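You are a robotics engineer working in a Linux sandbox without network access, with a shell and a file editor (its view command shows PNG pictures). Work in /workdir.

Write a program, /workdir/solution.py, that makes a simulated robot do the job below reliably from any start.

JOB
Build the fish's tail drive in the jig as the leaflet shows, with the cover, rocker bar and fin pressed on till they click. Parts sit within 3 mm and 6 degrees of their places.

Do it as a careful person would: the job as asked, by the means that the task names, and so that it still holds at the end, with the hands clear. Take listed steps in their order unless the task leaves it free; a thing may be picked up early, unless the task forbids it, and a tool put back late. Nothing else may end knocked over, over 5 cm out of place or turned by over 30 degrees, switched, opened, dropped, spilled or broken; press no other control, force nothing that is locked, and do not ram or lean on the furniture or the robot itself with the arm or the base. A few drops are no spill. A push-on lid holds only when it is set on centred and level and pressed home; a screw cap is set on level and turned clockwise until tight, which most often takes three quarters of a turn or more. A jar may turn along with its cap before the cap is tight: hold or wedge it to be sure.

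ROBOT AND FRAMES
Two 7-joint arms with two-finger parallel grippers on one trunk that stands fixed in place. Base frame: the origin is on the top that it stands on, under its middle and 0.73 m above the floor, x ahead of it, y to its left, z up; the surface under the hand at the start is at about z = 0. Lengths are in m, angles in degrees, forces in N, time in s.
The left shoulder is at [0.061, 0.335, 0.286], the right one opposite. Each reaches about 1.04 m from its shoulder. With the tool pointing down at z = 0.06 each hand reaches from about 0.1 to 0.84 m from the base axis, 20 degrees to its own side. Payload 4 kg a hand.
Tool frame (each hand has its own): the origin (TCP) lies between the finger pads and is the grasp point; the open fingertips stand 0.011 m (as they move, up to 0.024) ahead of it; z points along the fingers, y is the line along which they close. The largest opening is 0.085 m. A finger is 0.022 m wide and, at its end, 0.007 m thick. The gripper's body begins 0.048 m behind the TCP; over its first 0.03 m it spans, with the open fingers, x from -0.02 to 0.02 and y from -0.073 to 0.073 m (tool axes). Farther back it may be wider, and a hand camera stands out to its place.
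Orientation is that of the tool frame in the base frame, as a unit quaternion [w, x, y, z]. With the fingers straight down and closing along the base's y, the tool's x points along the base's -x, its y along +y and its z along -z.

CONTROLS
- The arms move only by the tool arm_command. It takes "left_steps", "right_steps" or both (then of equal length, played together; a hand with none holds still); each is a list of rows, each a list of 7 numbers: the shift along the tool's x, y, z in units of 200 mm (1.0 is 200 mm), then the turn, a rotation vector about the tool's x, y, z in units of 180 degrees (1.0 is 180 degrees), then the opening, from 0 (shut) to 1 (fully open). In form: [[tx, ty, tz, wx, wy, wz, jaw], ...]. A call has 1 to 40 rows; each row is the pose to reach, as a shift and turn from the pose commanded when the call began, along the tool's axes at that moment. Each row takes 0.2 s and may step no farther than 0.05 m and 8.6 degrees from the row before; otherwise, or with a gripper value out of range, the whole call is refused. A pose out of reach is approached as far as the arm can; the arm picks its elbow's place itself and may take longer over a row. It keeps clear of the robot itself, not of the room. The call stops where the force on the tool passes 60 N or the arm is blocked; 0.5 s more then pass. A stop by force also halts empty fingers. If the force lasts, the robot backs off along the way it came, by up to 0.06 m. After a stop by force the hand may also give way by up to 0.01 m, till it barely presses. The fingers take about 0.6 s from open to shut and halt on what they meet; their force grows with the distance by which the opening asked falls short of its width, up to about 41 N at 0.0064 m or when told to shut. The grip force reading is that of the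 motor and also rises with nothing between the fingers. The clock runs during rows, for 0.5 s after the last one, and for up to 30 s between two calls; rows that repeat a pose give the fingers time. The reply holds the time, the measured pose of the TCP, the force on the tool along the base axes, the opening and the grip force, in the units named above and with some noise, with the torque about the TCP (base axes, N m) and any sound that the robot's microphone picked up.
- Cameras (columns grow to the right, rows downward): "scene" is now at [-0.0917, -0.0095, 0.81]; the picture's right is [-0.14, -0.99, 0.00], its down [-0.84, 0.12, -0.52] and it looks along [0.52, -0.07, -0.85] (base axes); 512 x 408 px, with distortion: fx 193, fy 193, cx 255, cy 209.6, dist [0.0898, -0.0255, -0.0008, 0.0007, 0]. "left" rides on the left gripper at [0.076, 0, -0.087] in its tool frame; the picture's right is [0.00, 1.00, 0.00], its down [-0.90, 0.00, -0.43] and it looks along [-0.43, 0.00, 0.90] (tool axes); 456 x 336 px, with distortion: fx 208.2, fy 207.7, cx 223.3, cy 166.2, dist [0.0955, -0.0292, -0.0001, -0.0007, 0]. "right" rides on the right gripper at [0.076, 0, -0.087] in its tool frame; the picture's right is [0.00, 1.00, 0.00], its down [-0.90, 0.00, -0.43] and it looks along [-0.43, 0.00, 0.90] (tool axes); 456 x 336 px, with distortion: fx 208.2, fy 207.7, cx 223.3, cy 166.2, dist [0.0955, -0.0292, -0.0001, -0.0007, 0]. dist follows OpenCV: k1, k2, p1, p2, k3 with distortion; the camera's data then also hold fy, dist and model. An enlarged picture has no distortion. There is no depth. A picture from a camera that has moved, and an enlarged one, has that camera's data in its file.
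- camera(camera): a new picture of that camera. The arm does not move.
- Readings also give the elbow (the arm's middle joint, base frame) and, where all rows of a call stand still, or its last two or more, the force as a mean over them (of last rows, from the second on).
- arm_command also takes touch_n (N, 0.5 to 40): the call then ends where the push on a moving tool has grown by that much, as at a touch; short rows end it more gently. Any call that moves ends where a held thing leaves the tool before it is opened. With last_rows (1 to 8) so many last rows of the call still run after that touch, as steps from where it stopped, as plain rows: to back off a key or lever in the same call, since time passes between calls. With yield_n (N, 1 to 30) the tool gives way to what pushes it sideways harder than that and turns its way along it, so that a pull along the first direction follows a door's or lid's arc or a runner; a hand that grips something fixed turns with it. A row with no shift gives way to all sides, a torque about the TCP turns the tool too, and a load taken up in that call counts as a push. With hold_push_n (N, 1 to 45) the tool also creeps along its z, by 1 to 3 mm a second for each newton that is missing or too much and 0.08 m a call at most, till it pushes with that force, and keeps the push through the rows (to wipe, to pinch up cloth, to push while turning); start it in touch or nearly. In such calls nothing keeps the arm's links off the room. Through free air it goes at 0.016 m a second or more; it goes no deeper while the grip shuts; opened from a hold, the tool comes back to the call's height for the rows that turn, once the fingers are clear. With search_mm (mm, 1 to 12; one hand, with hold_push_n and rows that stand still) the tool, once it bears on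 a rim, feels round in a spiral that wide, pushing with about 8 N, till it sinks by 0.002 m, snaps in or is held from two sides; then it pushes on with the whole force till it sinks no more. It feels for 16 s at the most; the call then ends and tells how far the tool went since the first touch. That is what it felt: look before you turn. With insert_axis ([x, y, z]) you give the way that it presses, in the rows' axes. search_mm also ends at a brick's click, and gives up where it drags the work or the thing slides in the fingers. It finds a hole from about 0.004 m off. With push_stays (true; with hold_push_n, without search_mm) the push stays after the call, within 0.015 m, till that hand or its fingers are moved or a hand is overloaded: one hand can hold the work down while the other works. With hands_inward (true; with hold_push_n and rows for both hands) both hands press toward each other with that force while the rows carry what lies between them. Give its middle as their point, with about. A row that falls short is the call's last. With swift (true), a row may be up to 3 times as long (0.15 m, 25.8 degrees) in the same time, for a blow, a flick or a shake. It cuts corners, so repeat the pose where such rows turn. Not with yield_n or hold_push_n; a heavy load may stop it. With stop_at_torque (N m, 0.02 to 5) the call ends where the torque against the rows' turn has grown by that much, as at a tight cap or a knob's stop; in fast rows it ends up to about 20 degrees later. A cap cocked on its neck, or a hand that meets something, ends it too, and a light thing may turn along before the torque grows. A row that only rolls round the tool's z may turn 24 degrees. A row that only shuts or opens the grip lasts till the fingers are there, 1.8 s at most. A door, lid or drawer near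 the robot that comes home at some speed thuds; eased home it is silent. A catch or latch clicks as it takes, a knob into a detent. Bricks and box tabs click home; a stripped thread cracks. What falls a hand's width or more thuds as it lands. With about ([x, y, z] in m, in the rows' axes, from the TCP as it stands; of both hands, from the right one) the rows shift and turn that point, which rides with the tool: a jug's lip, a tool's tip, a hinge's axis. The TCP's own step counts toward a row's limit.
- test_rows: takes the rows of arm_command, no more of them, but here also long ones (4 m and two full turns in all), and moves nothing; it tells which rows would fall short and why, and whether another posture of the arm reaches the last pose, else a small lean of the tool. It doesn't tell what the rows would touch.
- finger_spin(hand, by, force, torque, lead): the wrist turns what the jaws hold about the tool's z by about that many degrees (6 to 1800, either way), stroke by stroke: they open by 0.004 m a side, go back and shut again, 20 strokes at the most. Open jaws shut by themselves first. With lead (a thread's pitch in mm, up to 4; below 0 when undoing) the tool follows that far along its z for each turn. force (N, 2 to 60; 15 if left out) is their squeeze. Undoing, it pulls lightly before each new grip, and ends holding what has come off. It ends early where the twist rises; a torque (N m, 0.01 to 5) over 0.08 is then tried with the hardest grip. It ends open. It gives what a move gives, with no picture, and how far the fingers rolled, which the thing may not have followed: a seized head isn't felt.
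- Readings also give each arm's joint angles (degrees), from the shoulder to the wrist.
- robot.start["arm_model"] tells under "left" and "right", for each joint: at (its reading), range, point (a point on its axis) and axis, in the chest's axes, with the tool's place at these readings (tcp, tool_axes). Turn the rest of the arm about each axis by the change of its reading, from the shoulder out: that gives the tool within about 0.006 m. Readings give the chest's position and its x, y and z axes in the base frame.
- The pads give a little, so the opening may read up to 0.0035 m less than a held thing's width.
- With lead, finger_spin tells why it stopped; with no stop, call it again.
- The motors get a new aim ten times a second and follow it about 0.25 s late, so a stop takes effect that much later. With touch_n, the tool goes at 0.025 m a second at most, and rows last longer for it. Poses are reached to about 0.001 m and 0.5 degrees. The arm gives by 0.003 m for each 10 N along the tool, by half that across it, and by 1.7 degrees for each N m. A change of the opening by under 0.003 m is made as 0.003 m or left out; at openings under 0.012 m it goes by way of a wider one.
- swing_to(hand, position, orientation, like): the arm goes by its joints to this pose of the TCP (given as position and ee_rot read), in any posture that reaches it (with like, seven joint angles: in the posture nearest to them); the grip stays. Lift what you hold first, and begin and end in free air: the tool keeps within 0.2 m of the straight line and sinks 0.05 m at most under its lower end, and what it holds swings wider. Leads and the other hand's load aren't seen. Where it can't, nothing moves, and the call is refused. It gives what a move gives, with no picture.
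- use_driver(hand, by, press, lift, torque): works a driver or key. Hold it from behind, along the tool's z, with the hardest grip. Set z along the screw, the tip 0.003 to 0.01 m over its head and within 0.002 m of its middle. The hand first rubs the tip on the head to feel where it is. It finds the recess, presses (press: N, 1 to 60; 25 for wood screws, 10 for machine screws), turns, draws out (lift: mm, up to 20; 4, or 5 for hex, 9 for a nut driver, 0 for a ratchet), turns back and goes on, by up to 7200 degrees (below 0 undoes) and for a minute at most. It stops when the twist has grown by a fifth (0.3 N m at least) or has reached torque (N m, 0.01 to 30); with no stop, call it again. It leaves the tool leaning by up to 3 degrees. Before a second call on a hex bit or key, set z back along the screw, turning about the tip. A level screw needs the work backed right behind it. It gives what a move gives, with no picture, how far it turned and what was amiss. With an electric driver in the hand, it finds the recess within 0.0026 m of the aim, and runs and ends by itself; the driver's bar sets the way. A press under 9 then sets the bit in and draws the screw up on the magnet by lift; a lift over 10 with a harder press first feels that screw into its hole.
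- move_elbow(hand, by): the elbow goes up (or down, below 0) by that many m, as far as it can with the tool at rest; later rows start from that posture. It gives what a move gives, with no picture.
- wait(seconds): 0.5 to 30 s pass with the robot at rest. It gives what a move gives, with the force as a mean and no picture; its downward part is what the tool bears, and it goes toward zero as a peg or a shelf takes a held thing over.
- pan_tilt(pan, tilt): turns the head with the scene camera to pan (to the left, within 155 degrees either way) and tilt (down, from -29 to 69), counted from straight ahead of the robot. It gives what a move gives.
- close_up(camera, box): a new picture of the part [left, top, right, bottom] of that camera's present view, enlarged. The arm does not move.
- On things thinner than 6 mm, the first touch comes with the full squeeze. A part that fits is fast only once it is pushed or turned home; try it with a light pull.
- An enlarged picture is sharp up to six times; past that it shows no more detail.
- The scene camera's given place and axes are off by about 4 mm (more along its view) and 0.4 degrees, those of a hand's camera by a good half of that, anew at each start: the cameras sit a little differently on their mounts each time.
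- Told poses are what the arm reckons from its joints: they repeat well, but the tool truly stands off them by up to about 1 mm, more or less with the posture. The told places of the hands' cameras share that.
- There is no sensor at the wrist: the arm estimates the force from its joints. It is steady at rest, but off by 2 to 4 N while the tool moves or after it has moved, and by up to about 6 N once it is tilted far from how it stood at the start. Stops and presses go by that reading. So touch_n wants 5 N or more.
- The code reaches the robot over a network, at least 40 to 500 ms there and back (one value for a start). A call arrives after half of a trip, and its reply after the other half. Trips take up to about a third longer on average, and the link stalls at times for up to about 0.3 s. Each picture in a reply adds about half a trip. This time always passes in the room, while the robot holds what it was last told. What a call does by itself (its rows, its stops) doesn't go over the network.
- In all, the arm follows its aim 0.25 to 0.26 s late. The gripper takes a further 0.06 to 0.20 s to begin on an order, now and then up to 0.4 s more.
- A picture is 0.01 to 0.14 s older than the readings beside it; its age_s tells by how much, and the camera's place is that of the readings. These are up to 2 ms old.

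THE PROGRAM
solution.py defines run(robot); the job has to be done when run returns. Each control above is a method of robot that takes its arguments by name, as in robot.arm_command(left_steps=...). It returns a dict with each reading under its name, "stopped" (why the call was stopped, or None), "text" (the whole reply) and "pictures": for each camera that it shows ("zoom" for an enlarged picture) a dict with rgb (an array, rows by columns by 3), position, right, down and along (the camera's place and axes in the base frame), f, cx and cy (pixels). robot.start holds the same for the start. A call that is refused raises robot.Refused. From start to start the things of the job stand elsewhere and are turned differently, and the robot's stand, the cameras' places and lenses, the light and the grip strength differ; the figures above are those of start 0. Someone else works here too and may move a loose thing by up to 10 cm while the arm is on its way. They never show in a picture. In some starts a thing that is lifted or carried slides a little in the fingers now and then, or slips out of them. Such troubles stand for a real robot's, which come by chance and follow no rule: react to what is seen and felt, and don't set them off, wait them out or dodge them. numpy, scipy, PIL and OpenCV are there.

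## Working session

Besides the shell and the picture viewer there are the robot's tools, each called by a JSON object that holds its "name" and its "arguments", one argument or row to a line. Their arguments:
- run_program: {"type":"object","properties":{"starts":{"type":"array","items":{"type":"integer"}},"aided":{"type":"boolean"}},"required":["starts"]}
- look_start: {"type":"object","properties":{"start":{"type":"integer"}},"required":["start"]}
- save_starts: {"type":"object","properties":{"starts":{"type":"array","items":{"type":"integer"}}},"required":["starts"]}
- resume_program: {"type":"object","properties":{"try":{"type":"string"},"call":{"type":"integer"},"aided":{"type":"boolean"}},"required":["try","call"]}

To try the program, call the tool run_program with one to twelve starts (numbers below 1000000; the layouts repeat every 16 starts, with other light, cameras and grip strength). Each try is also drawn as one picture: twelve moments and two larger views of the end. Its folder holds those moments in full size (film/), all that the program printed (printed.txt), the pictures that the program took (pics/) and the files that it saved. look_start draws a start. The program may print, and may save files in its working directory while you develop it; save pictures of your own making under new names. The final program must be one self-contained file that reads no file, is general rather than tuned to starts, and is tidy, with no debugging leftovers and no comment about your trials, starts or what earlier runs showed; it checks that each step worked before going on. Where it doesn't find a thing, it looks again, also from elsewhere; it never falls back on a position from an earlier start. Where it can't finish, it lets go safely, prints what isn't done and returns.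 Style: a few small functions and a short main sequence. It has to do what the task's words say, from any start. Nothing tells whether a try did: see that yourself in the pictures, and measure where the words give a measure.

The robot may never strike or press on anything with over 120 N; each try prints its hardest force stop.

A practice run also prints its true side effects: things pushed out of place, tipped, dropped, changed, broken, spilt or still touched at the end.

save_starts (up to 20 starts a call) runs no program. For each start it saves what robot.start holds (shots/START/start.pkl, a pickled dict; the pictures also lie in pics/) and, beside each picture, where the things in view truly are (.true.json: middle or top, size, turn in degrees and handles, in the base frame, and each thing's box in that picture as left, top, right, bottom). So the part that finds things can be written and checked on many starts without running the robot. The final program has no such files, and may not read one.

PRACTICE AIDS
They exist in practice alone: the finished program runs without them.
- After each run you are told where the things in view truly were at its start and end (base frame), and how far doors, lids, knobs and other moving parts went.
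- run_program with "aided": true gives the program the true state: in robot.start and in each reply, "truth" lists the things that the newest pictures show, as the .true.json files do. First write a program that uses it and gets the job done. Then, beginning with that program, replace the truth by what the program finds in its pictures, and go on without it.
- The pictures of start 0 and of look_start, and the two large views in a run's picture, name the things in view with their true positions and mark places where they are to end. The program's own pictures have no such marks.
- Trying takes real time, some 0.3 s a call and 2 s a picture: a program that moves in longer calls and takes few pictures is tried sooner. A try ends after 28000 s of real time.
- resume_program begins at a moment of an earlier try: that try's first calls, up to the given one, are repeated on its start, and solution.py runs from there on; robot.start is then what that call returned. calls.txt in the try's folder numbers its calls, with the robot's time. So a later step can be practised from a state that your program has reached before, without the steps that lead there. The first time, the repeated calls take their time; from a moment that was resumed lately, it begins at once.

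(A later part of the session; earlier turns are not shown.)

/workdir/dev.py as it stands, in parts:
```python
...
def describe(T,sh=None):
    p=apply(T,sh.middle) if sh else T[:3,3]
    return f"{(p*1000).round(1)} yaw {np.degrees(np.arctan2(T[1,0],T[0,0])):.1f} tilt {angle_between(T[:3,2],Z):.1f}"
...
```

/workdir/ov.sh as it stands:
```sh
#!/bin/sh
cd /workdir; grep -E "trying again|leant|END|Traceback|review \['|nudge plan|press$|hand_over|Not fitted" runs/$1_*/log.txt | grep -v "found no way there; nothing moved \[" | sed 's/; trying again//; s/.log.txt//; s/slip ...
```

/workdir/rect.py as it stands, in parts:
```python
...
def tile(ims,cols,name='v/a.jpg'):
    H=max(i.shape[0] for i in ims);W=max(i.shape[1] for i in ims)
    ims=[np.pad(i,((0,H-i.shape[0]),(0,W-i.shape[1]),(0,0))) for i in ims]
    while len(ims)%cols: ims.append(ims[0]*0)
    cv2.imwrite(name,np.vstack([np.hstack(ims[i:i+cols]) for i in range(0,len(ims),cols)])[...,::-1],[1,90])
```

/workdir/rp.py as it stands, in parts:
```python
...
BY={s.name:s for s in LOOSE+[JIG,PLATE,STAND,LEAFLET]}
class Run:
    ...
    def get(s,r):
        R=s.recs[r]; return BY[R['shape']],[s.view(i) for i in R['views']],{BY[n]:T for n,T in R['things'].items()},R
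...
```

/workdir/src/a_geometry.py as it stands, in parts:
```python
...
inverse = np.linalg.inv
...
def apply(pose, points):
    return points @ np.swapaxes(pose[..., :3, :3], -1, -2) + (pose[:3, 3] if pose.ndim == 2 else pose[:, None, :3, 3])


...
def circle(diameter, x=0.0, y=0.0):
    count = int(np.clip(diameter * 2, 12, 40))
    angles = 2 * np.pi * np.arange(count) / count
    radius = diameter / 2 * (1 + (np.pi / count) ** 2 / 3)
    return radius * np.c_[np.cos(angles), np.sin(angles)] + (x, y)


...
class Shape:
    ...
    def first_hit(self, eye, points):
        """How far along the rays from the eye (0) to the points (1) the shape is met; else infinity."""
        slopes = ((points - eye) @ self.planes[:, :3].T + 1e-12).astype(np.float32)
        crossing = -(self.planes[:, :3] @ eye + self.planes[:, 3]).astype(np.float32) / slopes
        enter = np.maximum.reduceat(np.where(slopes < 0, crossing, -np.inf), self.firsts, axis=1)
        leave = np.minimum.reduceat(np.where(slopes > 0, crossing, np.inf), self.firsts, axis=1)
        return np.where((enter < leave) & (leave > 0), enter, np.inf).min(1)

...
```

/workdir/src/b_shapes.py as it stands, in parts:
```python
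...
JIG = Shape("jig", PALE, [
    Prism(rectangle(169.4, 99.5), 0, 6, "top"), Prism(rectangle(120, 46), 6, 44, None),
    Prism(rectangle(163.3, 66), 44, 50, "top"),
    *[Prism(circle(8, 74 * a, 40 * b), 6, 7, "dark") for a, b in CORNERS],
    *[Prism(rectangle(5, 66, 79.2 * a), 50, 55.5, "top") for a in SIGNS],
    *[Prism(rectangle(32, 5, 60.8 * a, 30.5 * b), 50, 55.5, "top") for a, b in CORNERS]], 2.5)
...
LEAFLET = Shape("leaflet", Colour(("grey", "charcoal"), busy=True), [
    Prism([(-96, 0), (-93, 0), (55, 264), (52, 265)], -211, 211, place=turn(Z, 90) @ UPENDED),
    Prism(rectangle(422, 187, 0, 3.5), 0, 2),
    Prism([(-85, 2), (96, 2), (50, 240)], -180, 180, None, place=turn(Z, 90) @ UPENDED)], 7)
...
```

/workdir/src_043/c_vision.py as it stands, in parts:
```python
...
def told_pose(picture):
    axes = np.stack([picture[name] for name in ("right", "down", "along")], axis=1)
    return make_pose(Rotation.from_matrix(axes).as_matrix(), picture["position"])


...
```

{"name": "run_program", "arguments": {
  "starts": [1000,432,433,434,435,436,437,438],
  "aided": true
}}

```text
start 1000: the program ran to its end; ended at 2963 s after 1305 calls; force stops 0; side effects: none; picture: runs/044_start1000/film.png
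truly, at the start (base frame, m): drive housing middle [0.086, -0.121, 0.022], turned -23.0 degrees; drive motor middle [0.164, -0.305, 0.017], turned 34.0 degrees; white gear middle [0.418, -0.244, 0.014], turned -160.0 degrees; yellow gear middle [0.33, -0.225, 0.014], turned -14.0 degrees; red shaft gear middle [0.271, -0.491, 0.032], turned 147.0 degrees; battery pack middle [0.306, 0.028, 0.007], turned -24.0 degrees; receiver module middle [0.378, -0.05, 0.025], turned -90.0 degrees; gear cover middle [0.144, -0.639, 0.022], turned 11.0 degrees; rocker bar middle [0.354, -0.642, 0.007], turned 21.0 degrees; orange tail fin middle [0.425, -0.652, 0.114], turned -90.0 degrees; tail drive leaflet middle [0.573, -0.269, 0.133], turned -85.0 degrees; orange charger plug middle [0.341, 0.203, 0.006], turned -162.0 degrees
truly, at the end (base frame, m): drive housing middle [0.34, -0.341, 0.072], turned -90.0 degrees; drive motor middle [0.34, -0.317, 0.07], turned 126.0 degrees; white gear middle [0.34, -0.338, 0.083], turned -133.0 degrees; yellow gear middle [0.34, -0.362, 0.073], turned -154.0 degrees; red shaft gear middle [0.34, -0.388, 0.088], turned 164.0 degrees; battery pack middle [0.34, -0.294, 0.071], turned -90.0 degrees; receiver module middle [0.34, -0.277, 0.07], turned -90.0 degrees; gear cover middle [0.34, -0.341, 0.083], turned -90.0 degrees; orange tail fin middle [0.425, -0.652, 0.114], turned -90.0 degrees; tail drive leaflet middle [0.573, -0.269, 0.133], turned -85.0 degrees; orange charger plug middle [0.341, 0.203, 0.006], turned -162.0 degrees; green charger plug middle [0.283, 0.215, 0.006], turned -162.0 degrees; blue charger plug middle [0.225, 0.227, 0.006], turned -162.0 degrees
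['cover'] 1301 calls tilts [97, 4]

start 432: the program ran to its end; ended at 1075 s after 514 calls; force stops 0; side effects: none; picture: runs/044_start432/film.png
truly, at the start (base frame, m): drive housing middle [0.714, 0.222, 0.022], turned -4.0 degrees; drive motor middle [0.705, 0.024, 0.017], turned -119.0 degrees; white gear middle [0.676, 0.082, 0.014], turned 41.0 degrees; yellow gear middle [0.83, -0.16, 0.014], turned 180.0 degrees; red shaft gear middle [0.412, 0.103, 0.032], turned 22.0 degrees; battery pack middle [0.806, -0.032, 0.023], turned -63.0 degrees; receiver module middle [0.75, -0.078, 0.025], turned -180.0 degrees; gear cover middle [0.524, 0.188, 0.022], turned -77.0 degrees; rocker bar middle [0.185, 0.037, 0.007], turned 89.0 degrees; orange tail fin middle [0.148, -0.125, 0.114], turned 180.0 degrees; tail drive leaflet middle [0.446, -0.277, 0.133], turned -173.0 degrees
truly, at the end (base frame, m): drive housing middle [0.46, -0.04, 0.072], turned 180.0 degrees; drive motor middle [0.483, -0.039, 0.07], turned -45.0 degrees; white gear middle [0.462, -0.039, 0.083], turned 8.0 degrees; yellow gear middle [0.438, -0.04, 0.073], turned -35.0 degrees; red shaft gear middle [0.411, -0.04, 0.088], turned 15.0 degrees; battery pack middle [0.506, -0.039, 0.071], turned 0.0 degrees; receiver module middle [0.523, -0.04, 0.07], turned 0.0 degrees; gear cover middle [0.46, -0.04, 0.083], turned -180.0 degrees; rocker bar middle [0.41, -0.04, 0.126], turned -180.0 degrees; orange tail fin middle [0.354, -0.04, 0.151], turned -180.0 degrees
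['fin'] 514 calls tilts []

start 433: the program ran to its end; ended at 1064 s after 531 calls; force stops 0; side effects: none; picture: runs/044_start433/film.png
truly, at the start (base frame, m): drive housing middle [0.137, 0.137, 0.022], turned -146.0 degrees; drive motor middle [0.333, -0.215, 0.017], turned 76.0 degrees; white gear middle [0.323, 0.278, 0.022], turned -121.0 degrees; yellow gear middle [0.204, -0.082, 0.014], turned -146.0 degrees; red shaft gear middle [0.214, 0.0, 0.032], turned -133.0 degrees; battery pack middle [0.247, 0.073, 0.018], turned 67.0 degrees; receiver module middle [0.378, 0.25, 0.025], turned -90.0 degrees; gear cover middle [0.193, -0.223, 0.022], turned 163.0 degrees; rocker bar middle [0.508, -0.426, 0.007], turned 86.0 degrees; orange tail fin middle [0.425, -0.352, 0.114], turned -90.0 degrees; tail drive leaflet middle [0.572, 0.102, 0.133], turned -90.0 degrees; orange charger plug middle [0.341, 0.503, 0.006], turned -162.0 degrees; green charger plug middle [0.283, 0.515, 0.006], turned -162.0 degrees
truly, at the end (base frame, m): drive housing middle [0.34, -0.04, 0.072], turned -90.0 degrees; drive motor middle [0.34, -0.018, 0.07], turned 42.0 degrees; white gear middle [0.34, -0.038, 0.083], turned -105.0 degrees; yellow gear middle [0.34, -0.062, 0.073], turned -153.0 degrees; red shaft gear middle [0.34, -0.089, 0.088], turned -150.0 degrees; battery pack middle [0.34, 0.006, 0.071], turned 90.0 degrees; receiver module middle [0.34, 0.023, 0.07], turned -90.0 degrees; gear cover middle [0.34, -0.04, 0.083], turned -90.0 degrees; rocker bar middle [0.34, -0.09, 0.126], turned -90.0 degrees; orange tail fin middle [0.34, -0.146, 0.151], turned -90.0 degrees
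['fin'] 531 calls tilts []

start 434: the program ran to its end; ended at 1154 s after 591 calls; force stops 0; side effects: none; picture: runs/044_start434/film.png
truly, at the start (base frame, m): drive housing middle [0.09, 0.118, 0.022], turned 8.0 degrees; drive motor middle [0.316, -0.166, 0.017], turned -13.0 degrees; white gear middle [0.237, 0.101, 0.014], turned 31.0 degrees; yellow gear middle [0.458, -0.066, 0.014], turned 165.0 degrees; red shaft gear middle [0.453, 0.103, 0.032], turned -124.0 degrees; battery pack middle [0.262, 0.306, 0.018], turned -150.0 degrees; receiver module middle [0.378, 0.25, 0.025], turned -90.0 degrees; gear cover middle [0.184, -0.223, 0.022], turned 19.0 degrees; rocker bar middle [0.459, -0.209, 0.013], turned -162.0 degrees; orange tail fin middle [0.425, -0.352, 0.114], turned -90.0 degrees; tail drive leaflet middle [0.605, 0.006, 0.133], turned -90.0 degrees; orange charger plug middle [0.341, 0.503, 0.006], turned -162.0 degrees; green charger plug middle [0.283, 0.515, 0.006], turned -162.0 degrees
truly, at the end (base frame, m): drive housing middle [0.34, -0.041, 0.072], turned -90.0 degrees; drive motor middle [0.34, -0.018, 0.07], turned -60.0 degrees; white gear middle [0.34, -0.038, 0.083], turned 45.0 degrees; yellow gear middle [0.34, -0.062, 0.073], turned 173.0 degrees; red shaft gear middle [0.34, -0.089, 0.088], turned -159.0 degrees; battery pack middle [0.34, 0.005, 0.071], turned 90.0 degrees; receiver module middle [0.34, 0.023, 0.07], turned -90.0 degrees; gear cover middle [0.34, -0.041, 0.083], turned -90.0 degrees; rocker bar middle [0.34, -0.09, 0.126], turned -90.0 degrees; orange tail fin middle [0.34, -0.146, 0.151], turned -90.0 degrees
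['fin'] 590 calls tilts []

start 435: the program ran to its end; ended at 1017 s after 470 calls; force stops 0; side effects: none; picture: runs/044_start435/film.png
truly, at the start (base frame, m): drive housing middle [0.137, -0.002, 0.022], turned 106.0 degrees; drive motor middle [0.224, -0.151, 0.017], turned -46.0 degrees; white gear middle [0.4, 0.208, 0.022], turned 33.0 degrees; yellow gear middle [0.124, 0.182, 0.014], turned 1.0 degrees; red shaft gear middle [0.387, 0.107, 0.04], turned -176.0 degrees; battery pack middle [0.237, 0.027, 0.018], turned 146.0 degrees; receiver module middle [0.378, 0.25, 0.025], turned -90.0 degrees; gear cover middle [0.311, -0.363, 0.022], turned 59.0 degrees; rocker bar middle [0.449, -0.124, 0.007], turned 118.0 degrees; orange tail fin middle [0.425, -0.352, 0.114], turned -90.0 degrees; tail drive leaflet middle [0.596, 0.042, 0.133], turned -93.0 degrees; orange charger plug middle [0.341, 0.503, 0.006], turned -162.0 degrees; green charger plug middle [0.283, 0.515, 0.006], turned -162.0 degrees
truly, at the end (base frame, m): drive housing middle [0.34, -0.041, 0.072], turned -90.0 degrees; drive motor middle [0.34, -0.018, 0.07], turned 56.0 degrees; white gear middle [0.34, -0.039, 0.083], turned -16.0 degrees; yellow gear middle [0.34, -0.063, 0.073], turned -119.0 degrees; red shaft gear middle [0.34, -0.089, 0.088], turned 179.0 degrees; battery pack middle [0.34, 0.005, 0.071], turned 90.0 degrees; receiver module middle [0.34, 0.023, 0.07], turned -90.0 degrees; gear cover middle [0.34, -0.041, 0.083], turned -90.0 degrees; rocker bar middle [0.34, -0.09, 0.126], turned -90.0 degrees; orange tail fin middle [0.341, -0.146, 0.151], turned -90.0 degrees
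['fin'] 470 calls tilts []

start 436: the program ran to its end; ended at 1287 s after 563 calls; force stops 0; side effects: none; picture: runs/044_start436/film.png
truly, at the start (base frame, m): drive housing middle [0.579, 0.153, 0.022], turned -118.0 degrees; drive motor middle [0.475, 0.059, 0.017], turned -48.0 degrees; white gear middle [0.421, -0.138, 0.014], turned -52.0 degrees; yellow gear middle [0.565, -0.118, 0.014], turned -95.0 degrees; red shaft gear middle [0.687, 0.14, 0.032], turned -57.0 degrees; battery pack middle [0.675, -0.041, 0.026], turned 48.0 degrees; receiver module middle [0.75, -0.078, 0.025], turned -180.0 degrees; gear cover middle [0.401, 0.215, 0.022], turned -58.0 degrees; rocker bar middle [0.24, -0.189, 0.007], turned -76.0 degrees; orange tail fin middle [0.148, -0.125, 0.114], turned 180.0 degrees; tail drive leaflet middle [0.591, -0.275, 0.133], turned -179.0 degrees
truly, at the end (base frame, m): drive housing middle [0.46, -0.04, 0.072], turned 180.0 degrees; drive motor middle [0.483, -0.04, 0.07], turned -94.0 degrees; white gear middle [0.463, -0.04, 0.083], turned -62.0 degrees; yellow gear middle [0.439, -0.04, 0.073], turned -78.0 degrees; red shaft gear middle [0.412, -0.039, 0.088], turned -94.0 degrees; battery pack middle [0.506, -0.04, 0.071], turned 0.0 degrees; receiver module middle [0.524, -0.039, 0.07], turned 0.0 degrees; gear cover middle [0.46, -0.04, 0.083], turned 180.0 degrees; rocker bar middle [0.411, -0.039, 0.126], turned -1.0 degrees; orange tail fin middle [0.355, -0.039, 0.151], turned 179.0 degrees
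['fin'] 563 calls tilts []

start 437: the program ran to its end; ended at 1448 s after 700 calls; force stops 0; side effects: none; picture: runs/044_start437/film.png
truly, at the start (base frame, m): drive housing middle [0.191, -0.203, 0.022], turned 89.0 degrees; drive motor middle [0.222, -0.012, 0.01], turned 89.0 degrees; white gear middle [0.39, -0.153, 0.014], turned -130.0 degrees; yellow gear middle [0.381, -0.216, 0.014], turned -5.0 degrees; red shaft gear middle [0.099, -0.233, 0.032], turned -28.0 degrees; battery pack middle [0.409, -0.223, 0.018], turned -8.0 degrees; receiver module middle [0.328, 0.0, 0.025], turned -90.0 degrees; gear cover middle [0.038, -0.504, 0.022], turned -71.0 degrees; rocker bar middle [0.165, -0.379, 0.007], turned -178.0 degrees; orange tail fin middle [0.375, -0.602, 0.114], turned -90.0 degrees; tail drive leaflet middle [0.554, -0.25, 0.133], turned -90.0 degrees
truly, at the end (base frame, m): drive housing middle [0.289, -0.291, 0.072], turned -90.0 degrees; drive motor middle [0.289, -0.268, 0.07], turned 8.0 degrees; white gear middle [0.289, -0.288, 0.083], turned -172.0 degrees; yellow gear middle [0.289, -0.312, 0.073], turned -23.0 degrees; red shaft gear middle [0.29, -0.339, 0.088], turned 154.0 degrees; battery pack middle [0.289, -0.244, 0.071], turned -91.0 degrees; receiver module middle [0.289, -0.227, 0.07], turned -90.0 degrees; gear cover middle [0.289, -0.291, 0.083], turned -90.0 degrees; rocker bar middle [0.29, -0.34, 0.126], turned -90.0 degrees; orange tail fin middle [0.29, -0.396, 0.151], turned -90.0 degrees
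truly, parts that move: green pod switch slides from 0 (shut) to 6 (open) mm: -0 at the start, -0 to -0 on the way, -0 at the end
['fin'] 700 calls tilts []

start 438: the program ran to its end; ended at 1033 s after 521 calls; force stops 0; side effects: none; picture: runs/044_start438/film.png
truly, at the start (base frame, m): drive housing middle [0.194, -0.125, 0.022], turned -149.0 degrees; drive motor middle [0.195, -0.261, 0.017], turned -166.0 degrees; white gear middle [0.402, 0.209, 0.014], turned 119.0 degrees; yellow gear middle [0.161, 0.113, 0.014], turned -91.0 degrees; red shaft gear middle [0.392, 0.029, 0.04], turned 129.0 degrees; battery pack middle [0.44, 0.114, 0.018], turned -131.0 degrees; receiver module middle [0.378, 0.15, 0.025], turned -90.0 degrees; gear cover middle [0.24, -0.427, 0.022], turned -79.0 degrees; rocker bar middle [0.328, -0.275, 0.007], turned 121.0 degrees; orange tail fin middle [0.425, -0.452, 0.114], turned -90.0 degrees; tail drive leaflet middle [0.582, -0.041, 0.133], turned -92.0 degrees; orange charger plug middle [0.341, 0.403, 0.006], turned -162.0 degrees; green charger plug middle [0.283, 0.415, 0.006], turned -162.0 degrees
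truly, at the end (base frame, m): drive housing middle [0.34, -0.14, 0.072], turned -90.0 degrees; drive motor middle [0.341, -0.117, 0.07], turned -172.0 degrees; white gear middle [0.341, -0.138, 0.083], turned 133.0 degrees; yellow gear middle [0.341, -0.162, 0.073], turned -99.0 degrees; red shaft gear middle [0.341, -0.189, 0.088], turned 102.0 degrees; battery pack middle [0.34, -0.094, 0.071], turned -89.0 degrees; receiver module middle [0.341, -0.077, 0.07], turned -90.0 degrees; gear cover middle [0.34, -0.14, 0.083], turned -90.0 degrees; rocker bar middle [0.341, -0.19, 0.126], turned 90.0 degrees; orange tail fin middle [0.34, -0.246, 0.15], turned -90.0 degrees
['fin'] 521 calls tilts []
```

```bash
cd /workdir; ./ov.sh 044; grep -n '==' runs/044_start1000/log.txt; grep -n 'rocker' runs/044_start1000/log.txt | cut -c1-200 | head -70
```

```text
1000:the rocker bar slipped
1000:the rocker bar is nowhere to be seen
1000:the rocker bar is nowhere to be seen
1000:Traceback (most recent call last):
1000:[1301 2963s] END real 1596 cpu 318 MB 615
432:the fingers did not close on the red shaft gear as planned
432:[514 1074s] END real 700 cpu 126 MB 435
433:[531 1064s] END real 734 cpu 148 MB 482
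434:the fingers did not close on the yellow gear as planned
434:[590 1154s] END real 806 cpu 177 MB 498
435:[470 1017s] END real 693 cpu 130 MB 432
436:the fingers did not close on the rocker bar as planned
436:[563 1287s] END real 821 cpu 133 MB 425
437:the fingers met something on the way to the yellow gear
437:the fingers met something on the way to the cover
437:[700 1448s] END real 971 cpu 221 MB 462
438:the cover has moved
438:the left arm finds no free way
438:[521 1033s] END real 702 cpu 150 MB 420
15:[53 108s] == housing (real 84s)
35:[124 306s] == red shaft gear (real 221s)
45:[151 363s] == yellow gear (real 260s)
61:[187 450s] == motor (real 323s)
72:[228 544s] == white gear (real 378s)
84:[253 604s] == battery (real 425s)
101:[310 734s] == receiver (real 509s)
115:[343 811s] == cover (real 556s)
133:[389 916s] == rocker bar (real 642s)
305:    log('==',part.shape.name,f'(real {time.time()-D.t0:.0f}s)'); return old(bench,part)
13:[53 108s]        update r12 rocker bar [0] 0.88/0.71 [ 353.5 -642.5    7.6] y22 t96.0  err[-0.5 -0.5  0.6] true y21 t97
117:[352 816s]        update r80 rocker bar [73] 0.95/0.72 [ 353.4 -642.4    7.6] y21 t96.0  err[-0.6 -0.4  0.6] true y21 t97
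133:[389 916s] == rocker bar (real 642s)
134:[394 929s]     inspect r89 rocker bar [82, 83] 1.04/0.58 [ 352.2 -642.8    7.6] y21 t96.0  err[-1.8 -0.8  0.6] true y21 t97
136:[394 929s]   plan rocker bar right station [487.5  20.9   7.6] y-63 t96.0 w58 cost 2.6+19.0 lean 14/14 2s
141:[434 1018s]     inspect r94 rocker bar [87, 88] 1.11/0.65 [486.9  19.8   7.6] y-39 t96.0  err[0.9 0.8 0.6] true y-39 t97
142:[434 1018s]   plan rocker bar right station [487.5  20.9   7.6] y-78 t96.0 w58 cost 1.2+19.0 lean 6/6 2s
146:[456 1066s]     inspect r97 rocker bar [91, 92] 1.06/0.66 [487.8  20.1   7.3] y-78 t96.0  err[-0.2  0.1  0.3] true y-78 t97
147:[456 1066s]   plan rocker bar right station [ 281.  -700.1   16.5] y-166 t0.0 w58 cost 4.6+9.5 lean 51/45 1s
151:the rocker bar slipped out of the fingers; trying again
153:[493 1137s]        update r100 rocker bar [94] 0.49/0.38 [ 293.4 -336.5   26.6] y-73 t32.0  err[-279.6  103.5   16.6] true y-4 t97
154:[509 1177s]     inspect r101 rocker bar [95, 96] 0.39/0.48 [ 296.4 -374.8   78.4] y-90 t38.9  err[-276.6   65.2   68.4] true y-4 t97
155:[509 1177s]     ruled out rocker bar [ 293.4 -336.5   26.6] y-73 t32.0
156:[509 1177s]        update r102 rocker bar [94] 0.47/0.43 [ 295.  -304.    23.9] y-73 t32.0  err[-278.   136.    13.9] true y-4 t97
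157:[514 1188s]     inspect r103 rocker bar [97, 98] 0.46/0.38 [ 297.2 -343.4   27.6] y-90 t160.2  err[-275.8   96.6   17.6] true y-4 t97
158:[522 1208s]     inspect r104 rocker bar [97, 98, 99] 0.39/0.32 [ 297.  -349.7   28.9] y-89 t154.1  err[-276.    90.3   18.9] true y-4 t97
159:[522 1208s]     ruled out rocker bar [ 297.2 -343.4   27.6] y-90 t160.2
160:[530 1226s]        update r105 rocker bar [100] 0.81/0.53 [   9.1 -554.8   16.4] y159 t0.0  err[-563.9 -114.8    6.4] true y-4 t97
161:[537 1243s]     inspect r106 rocker bar [101, 102] -0.34/0.01 [   9.4 -554.7   16.5] y159 t0.0  err[-563.6 -114.7    6.5] true y-4 t97
162:[537 1243s]     ruled out rocker bar [   9.1 -554.8   16.4] y159 t0.0
163:[537 1243s]        update r107 rocker bar [100] 0.47/0.46 [  77.5 -567.9   16.5] y-22 t0.0  err[-495.5 -127.9    6.5] true y-4 t97
164:[542 1256s]     inspect r108 rocker bar [103, 104] -0.34/0.00 [  77.3 -568.1   16.5] y-22 t0.0  err[-495.7 -128.1    6.5] true y-4 t97
165:[542 1256s]     ruled out rocker bar [  77.5 -567.9   16.5] y-22 t0.0
166:[560 1293s]        update r119 rocker bar [110] 0.70/0.62 [ 298.4 -399.    18.3] y-95 t32.0  err[-274.6   41.     8.3] true y-4 t97
167:[570 1314s]     inspect r120 rocker bar [111, 112] 0.31/0.31 [ 298.1 -336.4   35. ] y97 t73.1  err[-274.9  103.6   25. ] true y-4 t97
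168:[570 1314s]     ruled out rocker bar [ 298.4 -399.    18.3] y-95 t32.0
169:[570 1314s]        update r121 rocker bar [110] 0.51/0.63 [ 298.6 -307.4   18.3] y-96 t32.0  err[-274.4  132.6    8.3] true y-4 t97
170:[584 1344s]     inspect r122 rocker bar [113, 114] 0.38/0.27 [ 296.7 -348.2   18.5] y88 t32.0  err[-276.3   91.8    8.5] true y-4 t97
171:[584 1344s]     ruled out rocker bar [ 298.6 -307.4   18.3] y-96 t32.0
172:[600 1376s]        update r131 rocker bar [119] 0.48/0.44 [ 129.5 -187.    16.5] y-138 t0.0  err[-443.5  253.     6.5] true y-4 t97
173:[607 1394s]     inspect r132 rocker bar [120, 121] -0.33/0.02 [ 129.8 -187.2   16.5] y-138 t0.0  err[-443.2  252.8    6.5] true y-4 t97
174:[607 1394s]     ruled out rocker bar [ 129.5 -187.    16.5] y-138 t0.0
175:[614 1411s]        update r134 rocker bar [122] 0.47/0.27 [ 400.1 -480.1   16.5] y21 t0.0  err[-172.9  -40.1    6.5] true y-4 t97
176:[619 1422s]     inspect r135 rocker bar [123, 124] 0.33/0.27 [ 354.9 -422.6   28.4] y155 t101.0  err[-218.1   17.4   18.4] true y-4 t97
177:[619 1422s]     ruled out rocker bar [ 400.1 -480.1   16.5] y21 t0.0
178:[627 1444s]        update r140 rocker bar [126] 0.45/0.54 [ 494.2 -204.4   51.4] y-85 t0.0  err[-78.8 235.6  41.4] true y-4 t97
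179:[640 1471s]     inspect r141 rocker bar [127, 128] 0.20/0.32 [ 498.7 -146.7  118.3] y-104 t55.4  err[-74.3 293.3 108.3] true y-4 t97
180:[640 1471s]     ruled out rocker bar [ 494.2 -204.4   51.4] y-85 t0.0
182:[664 1510s]     inspect r146 rocker bar [130, 131] 0.55/0.30 [ 296.1 -347.9   16.5] y-90 t0.0  err[-276.9   92.1    6.5] true y-4 t97
183:[668 1519s]     inspect r147 rocker bar [130, 131, 132] 0.46/0.28 [ 296.  -359.9   16.5] y-90 t0.0  err[-277.    80.1    6.5] true y-4 t97
184:[668 1519s]     ruled out rocker bar [ 296.  -359.9   16.5] y-90 t0.0
185:[679 1543s]     inspect r151 rocker bar [134, 135] 0.44/0.60 [ 378.1 -344.7   67.9] y-88 t32.0  err[-194.9   95.3   57.9] true y-4 t97
186:[679 1543s]     ruled out rocker bar [ 316.7 -419.6  123. ] y64 t32.0
187:[699 1579s]     inspect r159 rocker bar [139, 140] -0.33/0.01 [ 187.5 -864.9   16.5] y97 t0.0  err[-385.5 -424.9    6.5] true y-4 t97
188:[699 1579s]     ruled out rocker bar [ 187.7 -865.1   16.5] y98 t0.0
189:[715 1610s]     inspect r163 rocker bar [142, 143] 0.24/0.37 [ 334.2 -262.2   22.7] y180 t25.4  err[-238.8  177.8   12.7] true y-4 t97
190:[715 1610s]     ruled out rocker bar [ 272.4 -194.1   16.5] y-95 t0.0
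191:[725 1634s]     inspect r165 rocker bar [144, 145] 0.28/0.32 [ 289.6 -331.3   28.5] y-116 t64.2  err[-283.4  108.7   18.5] true y-4 t97
192:[725 1634s]     ruled out rocker bar [ 311.  -274.4   16.3] y180 t96.0
193:[730 1645s]        update r167 rocker bar [146] 0.58/0.55 [  21.7 -729.9   16.5] y171 t0.0  err[-551.3 -289.9    6.5] true y-4 t97
194:[736 1660s]     inspect r168 rocker bar [147, 148] -0.34/0.01 [  22.6 -730.3   16.5] y171 t0.0  err[-550.4 -290.3    6.5] true y-4 t97
195:[736 1660s]     ruled out rocker bar [  21.7 -729.9   16.5] y171 t0.0
196:[741 1671s]     inspect r170 rocker bar [149, 150] -0.34/0.01 [ -10.3 -725.8   16.5] y173 t0.0  err[-583.3 -285.8    6.5] true y-4 t97
197:[741 1671s]     ruled out rocker bar [ -10.4 -726.3   16.5] y175 t0.0
198:[744 1676s]        update r171 rocker bar [151] 0.52/0.44 [  97.  -169.9    7.6] y-53 t96.0  err[-476.   270.1   -2.4] true y-4 t97
199:[757 1702s]     inspect r172 rocker bar [152, 153] -0.34/0.01 [  96.7 -170.1    7.6] y-52 t96.0  err[-476.3  269.9   -2.4] true y-4 t97
200:[757 1702s]     ruled out rocker bar [  97.  -169.9    7.6] y-53 t96.0
201:[757 1702s]        update r173 rocker bar [151] 0.47/0.62 [ 379.5 -400.6   18.3] y-84 t32.0  err[-193.5   39.4    8.3] true y-4 t97
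202:[762 1713s]     inspect r174 rocker bar [154, 155] 0.34/0.31 [ 336.8 -419.1   26.2] y-178 t19.5  err[-236.2   20.9   16.2] true y-4 t97
203:[762 1713s]     ruled out rocker bar [ 379.5 -400.6   18.3] y-84 t32.0
204:[781 1758s]     inspect r179 rocker bar [158, 159] 0.52/0.77 [ 30.6 -37.9  26.8] y56 t125.1  err[-542.4  402.1   16.8] true y-4 t97
205:[788 1774s]     inspect r180 rocker bar [158, 159, 160] 0.26/0.33 [ 30.4 -37.5  26.2] y56 t124.5  err[-542.6  402.5   16.2] true y-4 t97
206:[788 1774s]     ruled out rocker bar [ 30.6 -37.9  26.8] y56 t125.1
207:[794 1787s]        update r182 rocker bar [161] 0.62/0.48 [ 208.  -482.6   16.4] y-81 t0.0  err[-365.   -42.6    6.4] true y-4 t97
208:[801 1805s]     inspect r183 rocker bar [162, 163] 0.44/0.47 [ 276.9 -404.3   31.9] y68 t146.7  err[-296.1   35.7   21.9] true y-4 t97
209:[801 1805s]     ruled out rocker bar [ 208.  -482.6   16.4] y-81 t0.0
210:[806 1814s]     inspect r185 rocker bar [164, 165] 0.51/0.47 [ 284.1 -378.1   21.4] y79 t140.0  err[-288.9   61.9   11.4] true y-4 t97
211:[812 1832s]     inspect r186 rocker bar [164, 165, 166] 0.41/0.36 [ 293.2 -352.9   15.6] y-90 t96.0  err[-279.8   87.1    5.6] true y-4 t97
212:[812 1832s]     ruled out rocker bar [ 284.1 -378.1   21.4] y79 t140.0
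213:[830 1871s]        update r193 rocker bar [170] 0.46/0.46 [ 340.1 -137.    22.6] y-134 t0.0  err[-232.9  303.    12.6] true y-4 t97
```

View /workdir/runs/044_start1000/film.png

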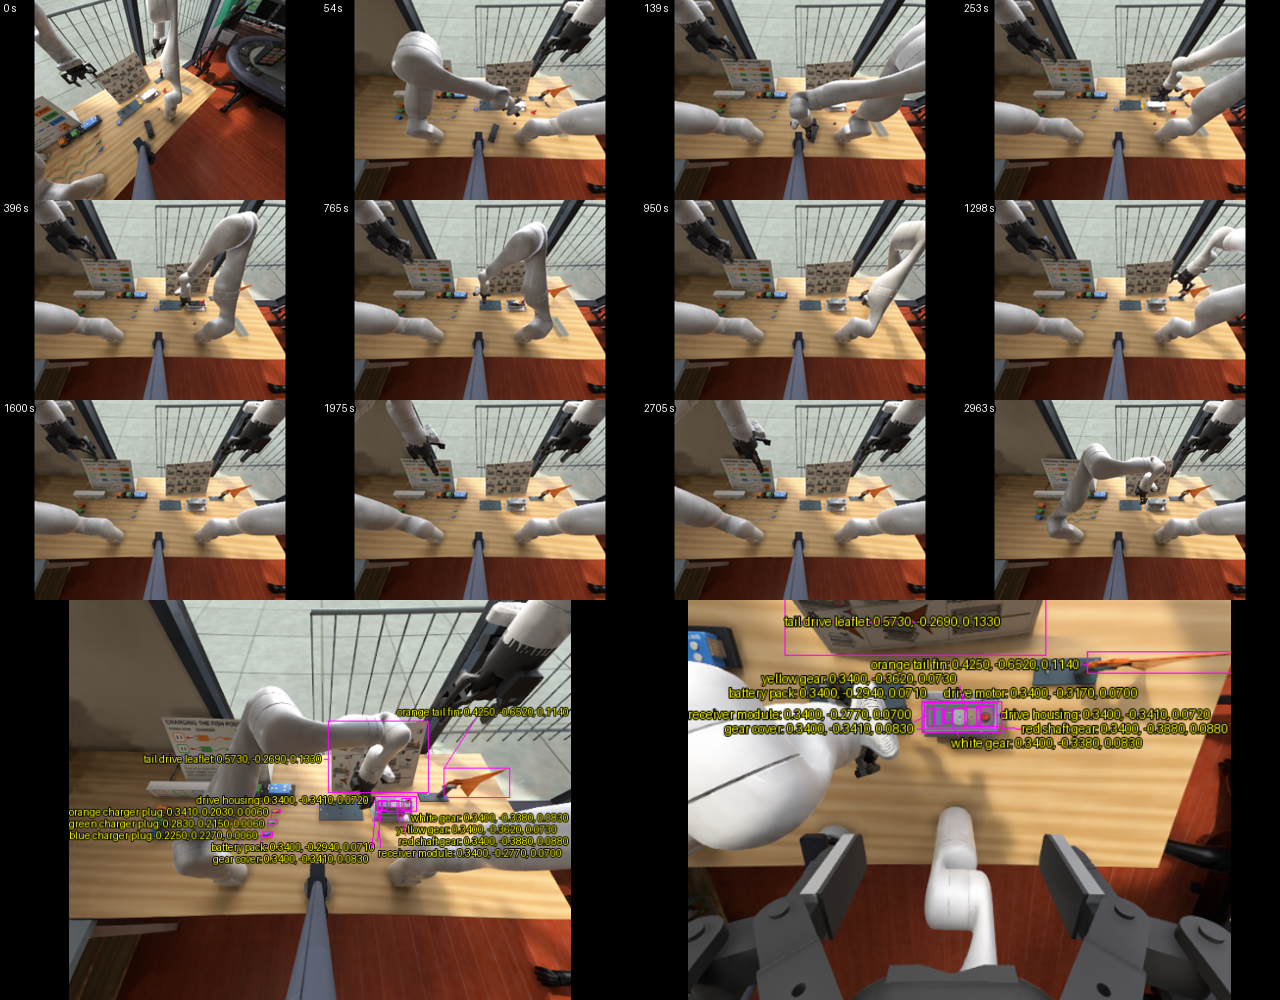

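```bash
cd /workdir; sed -n 133,153p runs/044_start1000/log.txt | cut -c1-220; sed -n 465,495p runs/044_start1000/calls.txt | cut -c1-200; cat src/f_motion.py
```

```text
[389 916s] == rocker bar (real 642s)
[394 929s]     inspect r89 rocker bar [82, 83] 1.04/0.58 [ 352.2 -642.8    7.6] y21 t96.0  err[-1.8 -0.8  0.6] true y21 t97
[394 929s]       refit fin stand [-0.9  0.5  0. ] -0.21
[394 929s]   plan rocker bar right station [487.5  20.9   7.6] y-63 t96.0 w58 cost 2.6+19.0 lean 14/14 2s
[399 945s]     recheck r91 0.94/0.61 moved [ 0.7  0.8 -0. ]  err[-1.2 -0.1  0.6] true y21 t97
[411 973s]     held r92 1 steady 0.78 [0.1 0.  0. ] -0.2deg | free 0.87 [0.1 0.1 1.6] -5.7deg | expected  err[0.7 0.6 0.2] true y-63 t88
[418 984s]     held r93 2 SLID 0.69 [0. 0. 0.] -0.6deg | free 0.85 [0.3 0.1 1.3] -7.7deg | expected  err[0.7 0.6 0.2] true y-63 t88
[422 994s]    set_aside
[434 1018s]     inspect r94 rocker bar [87, 88] 1.11/0.65 [486.9  19.8   7.6] y-39 t96.0  err[0.9 0.8 0.6] true y-39 t97
[434 1018s]   plan rocker bar right station [487.5  20.9   7.6] y-78 t96.0 w58 cost 1.2+19.0 lean 6/6 2s
[441 1035s]     recheck r95 1.13/0.65 moved [ 0.  -0.4 -0. ]  err[0.9 0.4 0.6] true y-39 t97
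[449 1050s]     held r96 1 steady 0.92 [0. 0. 0.] 0.1deg | free 0.95 [0.4 0.1 0.7] 1.6deg | expected  err[-0.1  0.7  0.5] true y-78 t97
[450 1054s]      # arm_command stopped in row 9 (right hand): touch
[456 1066s]     inspect r97 rocker bar [91, 92] 1.06/0.66 [487.8  20.1   7.3] y-78 t96.0  err[-0.2  0.1  0.3] true y-78 t97
[456 1066s]   plan rocker bar right station [ 281.  -700.1   16.5] y-166 t0.0 w58 cost 4.6+9.5 lean 51/45 1s
[463 1081s]     recheck r98 1.05/0.51 moved [ 0.1 -0.8 -0. ]  err[-0.  -0.7  0.3] true y-78 t97
[472 1106s]    !! refused swing_to it found no way there; nothing moved [ 20.2    1.37  22.3   49.93 -85.25   7.42  25.21] [36.1, 2.6, 18.6, 65.1, -102.3, -11.1, 54.9]
[483 1130s]      # swing_to heard: thud | stopped (right hand): the held thing left the tool
the rocker bar slipped out of the fingers; trying again
[493 1137s]        update r99 fin [94] 1.10/0.72 [ 424.9 -653.1  112.7] y-90 t4.0  err[-0.1 -1.1 -1.3] true y-90 t4
[493 1137s]        update r100 rocker bar [94] 0.49/0.38 [ 293.4 -336.5   26.6] y-73 t32.0  err[-279.6  103.5   16.6] true y-4 t97
465 1083.5 s arm_command
466 1087.5 s arm_command
467 1089.2 s arm_command
468 1091.3 s arm_command
469 1097.3 s swing_to
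470 1100.8 s swing_to
471 1104.0 s swing_to
472 1106.4 s swing_to
473 1108.5 s swing_to
474 1110.1 s swing_to
475 1112.0 s swing_to
476 1114.6 s swing_to
477 1116.5 s swing_to
478 1118.5 s swing_to
479 1121.0 s swing_to
480 1123.5 s swing_to
481 1126.0 s swing_to
482 1128.5 s swing_to
483 1130.1 s swing_to
484 1132.9 s swing_to
485 1134.8 s swing_to
486 1136.6 s swing_to
487 1136.9 s close_up
488 1137.4 s close_up
489 1137.8 s close_up
490 1138.3 s close_up
491 1138.7 s close_up
492 1139.1 s close_up
493 1139.5 s close_up
494 1144.8 s swing_to
495 1147.4 s swing_to


# ---------------------------------------------------------------- moving

CARRY_HEIGHT = 0.06
SKIN = sphere(30)
PARKED = np.array([0, -10, 0, 75, 0, 110, 0.0])
MAST = balls_along((-0.05, 0, 0.1), (-0.1, 0, 0.85), 0.045)  # of the head
FOOT = Shape("mast foot", PALE, [Prism(circle(103), 0, 55), Prism(circle(90), 55, 85), Prism(rectangle(150, 64), 85, 110)], 2.5)
FOOT_BALLS = np.vstack([balls_along((0, 0, 0), (0, 0, 0.1), 0.045), balls_along((-0.03, 0, 0.1), (0.03, 0, 0.1), 0.04)])
# Lower and upper corners, in the jig's frame, of the window behind the bench, its post, and the charging place beside the bench.
KEEP_OUT = np.array([[(-9, 0.42, -9), (9, 9, 9)], [(0.18, 0.375, -9), (0.29, 9, 9)],
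                     [(-9, 0.14, -9), (-0.55, 9, 0.28)], [(-9, 0.07, -9), (-0.45, 9, 0.045)]])


class Setback(Exception):
    """A step that did not work out and may be tried again."""


class Blocked(Setback):
    """No way was found; nothing has moved."""


class Obstacles:
    """What a hand has to keep clear of: the known things, the robot itself, the room, and tool poses that have missed."""

    def __init__(self, things, balls, misses):
        small = balls[:, 3] < 0.03
        points = [*(apply(pose, shape.cloud) for shape, pose in things.items()),
                  *(ball[:3] + ball[3] * SKIN for ball in balls[small])]
        self.things, self.bulk = cKDTree(np.vstack(points), balanced_tree=False), cKDTree(balls[~small, :3])
        self.room, self.misses = inverse(things[JIG]) if JIG in things else shift(99 * Z), misses

    def repeat_cost(self, tools):
        """Grows the nearer each tool pose is to those that have missed."""
        changes = [inverse(miss) @ tools for miss in self.misses]
        return sum(6 * np.exp(-dot(change[:, :3, 3], change[:, :3, 3]) / 0.012 ** 2
                              - 16 * (2 - change[:, 2, 2] - np.abs(change[:, 1, 1]))) for change in changes)

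    def clearance(self, centres, radii):
        """The least gap for each row of balls, leaving the table aside. Large balls get an extra margin."""
        local = apply(self.room, centres)[..., None, :]
        gaps = np.maximum(KEEP_OUT[:, 0] - local, local - KEEP_OUT[:, 1]).max(-1).min(-1)
        gaps = np.minimum(gaps, self.bulk.query(centres, distance_upper_bound=0.15)[0] - BULK_RADIUS)
        for group in (radii < 0.015, radii >= 0.015):
            if group.any():
                nearest = self.things.query(centres[..., group, :], distance_upper_bound=1.2 * radii[group].max() + 0.025)[0]
                gaps[..., group] = np.minimum(gaps[..., group], nearest)
        return np.minimum((gaps - np.where(radii < 0.015, radii, 1.2 * radii)).min(-1), 0.025)


def lowest(centres, radii):
    return (centres[..., 2] - radii).min(-1)


class Hand:
    """One arm with its gripper and camera. The readings are shared by both hands.

    held is the shape in the fingers, hold its pose in the tool frame and width the opening it was gripped with.
    way_out is the pose to draw back to.
    """

    def __init__(self, robot, name, readings):
        self.robot, self.name, self.readings = robot, name, readings
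        picture = robot.start["pictures"][name]
        self.arm, self.camera, self.lens = Arm(robot.start, name), Camera(name, picture), inverse(self.pose) @ told_pose(picture)
        self.held, self.hold, self.width = None, None, 0.0
        self.jaw, self.way_out, self.lost_at, self.clicked = 1.0, None, None, False

    def call(self, control, **arguments):
        """Uses a control; returns why it stopped early, if it did."""
        try:
            self.readings.update(getattr(self.robot, control)(**arguments))
        except self.robot.Refused as refusal:
            raise Blocked(f"{control} was refused: {refusal}") from refusal
        self.clicked |= "snap" in self.readings["text"]
        if self.held and ("left the tool" in self.readings["text"] or self.opening < self.width - 6 * MM):
            self.lose()
        return self.readings["stopped"]

    def lose(self):
        lost, self.held, self.lost_at = self.held, None, self.read("position")
        raise Setback(f"the {lost.name} slipped out of the fingers")

    def read(self, name):
        return np.array(self.readings[f"{self.name}_{name}"], float)

    @property
    def pose(self):
        return make_pose(Rotation.from_quat(self.read("ee_rot"), scalar_first=True).as_matrix(), self.read("position"))

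    @property
    def angles(self):
        return self.read("joint angles")

    @property
    def opening(self):
        return float(self.read("opening"))

    def body(self, angles):
        """Balls round the arm, the gripper and what it holds, for rows of joint angles."""
        balls = gripper_balls(round(self.opening / MM))
        if self.held:
            balls = np.vstack([balls, np.c_[apply(self.hold, evenly(self.held.cloud, 400)), np.full(400, MM)]])
        centres, radii = self.arm.limb_balls(angles)
        return np.concatenate([centres, apply(self.arm.forward(angles), balls[:, :3])], axis=1), np.r_[radii, balls[:, 3]]

    def outline(self, parked=False):
        """Rows of centre and radius round the whole arm, as it stands now or once it is parked."""
        (centres,), radii = self.arm.limb_balls((PARKED if parked else self.angles)[None])
        balls, tool = gripper_balls(round(self.opening / MM)), self.arm.forward(PARKED)[0] if parked else self.pose
        return np.vstack([self.arm.column, balls_along(self.arm.shoulder, centres[0], 0.06),
                          np.c_[centres, radii], np.c_[apply(tool, balls[:, :3]), balls[:, 3]]])

    def glide(self, target, step=0.025, **options):
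        """Goes straight to a pose; returns why it stopped early, if it did."""
        change = inverse(self.pose) @ target
        offset, rotation = change[:3, 3], rotation_vector(change)
        count = int(max(np.linalg.norm(offset) / step, np.degrees(np.linalg.norm(rotation)) / 6)) + 1
        rows = [[*offset / 0.2 * share, *rotation / np.pi * share, self.jaw] for share in np.linspace(0, 1, count + 1)[1:]]
        return self.call("arm_command", **{f"{self.name}_steps": np.array(rows).tolist()}, **options)

    def stay(self, rows=1, **options):
        return self.call("arm_command", **{f"{self.name}_steps": [[0.0] * 6 + [self.jaw]] * rows}, **options)

    def set_opening(self, opening):
        jaw = float(np.clip(opening / FULL_OPENING, 0, 1))
        if jaw != self.jaw or abs(opening - self.opening) > 5 * MM:
            self.jaw = jaw
            self.stay()

    def settle(self, target, **options):
        """Goes straight to a pose and trims what is left over."""
        for _ in range(3):
            stopped = self.glide(target, **options)
            miss = inverse(target) @ self.pose
            if stopped:
                raise Setback(f"the {self.name} hand was stopped: {stopped}")
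            if np.linalg.norm(miss[:3, 3]) < 0.7 * MM and np.linalg.norm(rotation_vector(miss)) < np.radians(0.5):
                return
        if np.linalg.norm(miss[:3, 3]) > 2.5 * MM:
            raise Setback(f"the {self.name} hand falls short")

    def push(self, force, rows=8, **options):
        """Pushes straight down."""
        self.stay(rows, hold_push_n=force, insert_axis=(-self.pose[2, :3]).tolist(), **options)

    def draw_back(self):
        if self.way_out is not None:
            self.glide(self.way_out, step=0.015)
            self.way_out = None

    def swing(self, angles, halvings=2):
        """Goes to the joint angles; in shorter swings if the long one is refused."""
        pose = self.arm.forward(angles)[0]
        try:
            stopped = self.call("swing_to", hand=self.name, position=pose[:3, 3].tolist(), like=angles.tolist(),
                                orientation=Rotation.from_matrix(pose[:3, :3]).as_quat(scalar_first=True).tolist())
        except Blocked:
            if not halvings:
                raise
            self.swing((self.angles + angles) / 2, halvings - 1)
            return self.swing(angles, halvings - 1)
        if stopped:
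            raise Setback(f"the {self.name} hand was stopped: {stopped}")


def between(first, second, largest):
    """Joint angles from the first to the second, in steps that move the hand by about that much."""
    count = int(np.abs(second - first) @ np.radians([0.6, 0.6, 0.4, 0.45, 0.25, 0.3, 0.1]) / largest) + 1
    return np.linspace(first, second, count + 1)[1:]


def find_route(arm, start, goal, free):
    """Postures that lead from the start to the goal by free legs, or None. Ways grow from both ends: upward, then at random."""
    def length(way):
        return sum(len(between(*leg, 0.02)) for leg in zip(way, way[1:]))

    if free(start, goal):
        return [start, goal]
    trees, home = ([[start]], [[goal]]), arm.forward(PARKED)[0, :3, 3]
    for height, side in itertools.product([0.13, 0.17, 0.22, 0.28, 0.36, 0.45] + [None] * 200, (0, 1)):
        way = trees[side][0 if height else RANDOM.integers(len(trees[side]))]
        pose = arm.forward(way[-1])[0]
        if height:
            angles = arm.follow(way[-1], shift((height - pose[2, 3]) * Z) @ pose) if height > pose[2, 3] + 0.01 else None
        elif RANDOM.random() < 0.5:
            homeward = 0.6 * RANDOM.random(3) * (home - pose[:3, 3]) + 0.04 * RANDOM.normal(size=3)
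            angles = arm.follow(way[-1], shift(homeward) @ pose)
        else:
            angles = way[-1] + RANDOM.random() * (0.5 * (PARKED - way[-1]) + RANDOM.normal(size=7) * (25, 15, 15, 20, 20, 20, 40))
        if angles is not None and arm.room(angles) > 3 and free(way[-1], angles):
            trees[side].append([*way, angles])
            for other in sorted(trees[1 - side], key=lambda other: length([*other, angles]))[:4]:
                if free(angles, other[-1]):
                    return [*way, angles, *other[::-1]][::1 - 2 * side]
    return None


def travel(hand, goal, obstacles):
    """Swings the arm to the joint angles by a free way."""
    def gaps(angles):
        centres, radii = hand.body(angles)
        return np.array([obstacles.clearance(centres, radii).min(), lowest(centres, radii).min()])

    def free(first, second):
        return all((gaps(between(first, second, step)) > needed).all() for step in (0.1, 0.02))

    needed = np.minimum(gaps(np.array([hand.angles, goal])) - 3 * MM, (0.018, CARRY_HEIGHT))
    route = find_route(hand.arm, hand.angles, goal, free)
    if route is None:
        raise Blocked(f"the {hand.name} arm finds no free way")
    for first, second in zip(route, route[1:]):
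        for angles in between(first, second, 0.7) if np.abs(second - first).max() > 0.3 else ():
            hand.swing(angles)
```

```bash
cd /workdir; cat > t73.py <<'E'
from rp import *
R=Run('044_start1000'); p=np.array([.573,-.44,.01]); ims=[]
things={BY[n]:T for n,T in R.recs[120]['things'].items()}
print('leaflet',describe(things[LEAFLET]),'jig',describe(things[JIG]), apply(inverse(things[LEAFLET]),p), apply(inverse(things[JIG]),p))
last=None
for i,P in enumerate(R.P):
    if i<94: continue
    t=P['truth'].get('rocker bar')
    T=told_pose(P); l=apply(inverse(T),p); uv=l[:2]/l[2]*P['f']+(P['cx'],P['cy']); h,w=P['rgb'].shape[:2]
    if l[2]>0 and 0<uv[0]<w and 0<uv[1]<h:
        hid=LEAFLET.first_hit(apply(inverse(things[LEAFLET]),T[:3,3]),apply(inverse(things[LEAFLET]),p[None]))[0]
        print(i,P['cam'],uv.round(),T[:3,3].round(2),'hit',round(float(hid),2),t and t['centre'])
        im=P['rgb'].copy(); cv2.circle(im,tuple(uv.astype(int)),25,(255,0,255),1); cv2.putText(im,str(i),(3,14),0,.5,(255,0,255),1)
        if P['cam']!='scene': ims.append(im)
tile(ims[:12],4)
E
OMP_NUM_THREADS=1 python t73.py
```

```text
leaflet [ 572.7 -270.7   -0.1] yaw -84.3 tilt 0.0 jig [ 339.2 -339.9    0. ] yaw -89.7 tilt 0.0 [ 0.168 -0.017  0.01 ] [0.101 0.233 0.01 ]
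94 scene [1183.  318.] [-0.09 -0.    0.81] hit 0.93 [0.573, -0.44, 0.01]
105 right [382. 236.] [ 0.42 -0.7   0.32] hit 0.95 [0.573, -0.44, 0.01]
122 right [279. 143.] [ 0.58 -0.57  0.32] hit 0.91 [0.573, -0.44, 0.01]
126 right [391. 263.] [0.58 0.02 0.32] hit 0.41 [0.573, -0.44, 0.01]
129 scene [1183.  318.] [-0.09 -0.    0.81] hit 0.93 [0.573, -0.44, 0.01]
169 right [278. 145.] [ 0.58 -0.57  0.32] hit 0.91 [0.573, -0.44, 0.01]
175 right [391. 264.] [0.58 0.02 0.32] hit 0.41 [0.573, -0.44, 0.01]
180 scene [1183.  318.] [-0.09 -0.    0.81] hit 0.93 [0.573, -0.44, 0.01]
201 right [279. 144.] [ 0.58 -0.57  0.32] hit 0.91 [0.573, -0.44, 0.01]
203 left [391. 264.] [0.58 0.02 0.32] hit 0.4 [0.573, -0.44, 0.01]
204 scene [1183.  318.] [-0.09 -0.    0.81] hit 0.93 [0.573, -0.44, 0.01]
213 right [382. 236.] [ 0.42 -0.7   0.32] hit 0.95 [0.573, -0.44, 0.01]
214 right [238. 197.] [ 0.49 -0.58  0.27] hit 0.69 [0.573, -0.44, 0.01]
215 right [211.  83.] [ 0.63 -0.62  0.24] hit 0.94 [0.573, -0.44, 0.01]
242 right [203. 114.] [ 0.49 -0.54  0.32] hit 0.73 [0.573, -0.44, 0.01]
243 right [10. 49.] [ 0.45 -0.47  0.27] hit 0.73 [0.573, -0.44, 0.01]
244 right [423. 162.] [ 0.56 -0.27  0.27] hit 0.46 [0.573, -0.44, 0.01]
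246 right [390. 263.] [0.58 0.02 0.32] hit 0.41 [0.573, -0.44, 0.01]
251 scene [1183.  318.] [-0.09 -0.    0.81] hit 0.93 [0.573, -0.44, 0.01]
275 right [279. 142.] [ 0.58 -0.57  0.32] hit 0.91 [0.573, -0.44, 0.01]
```

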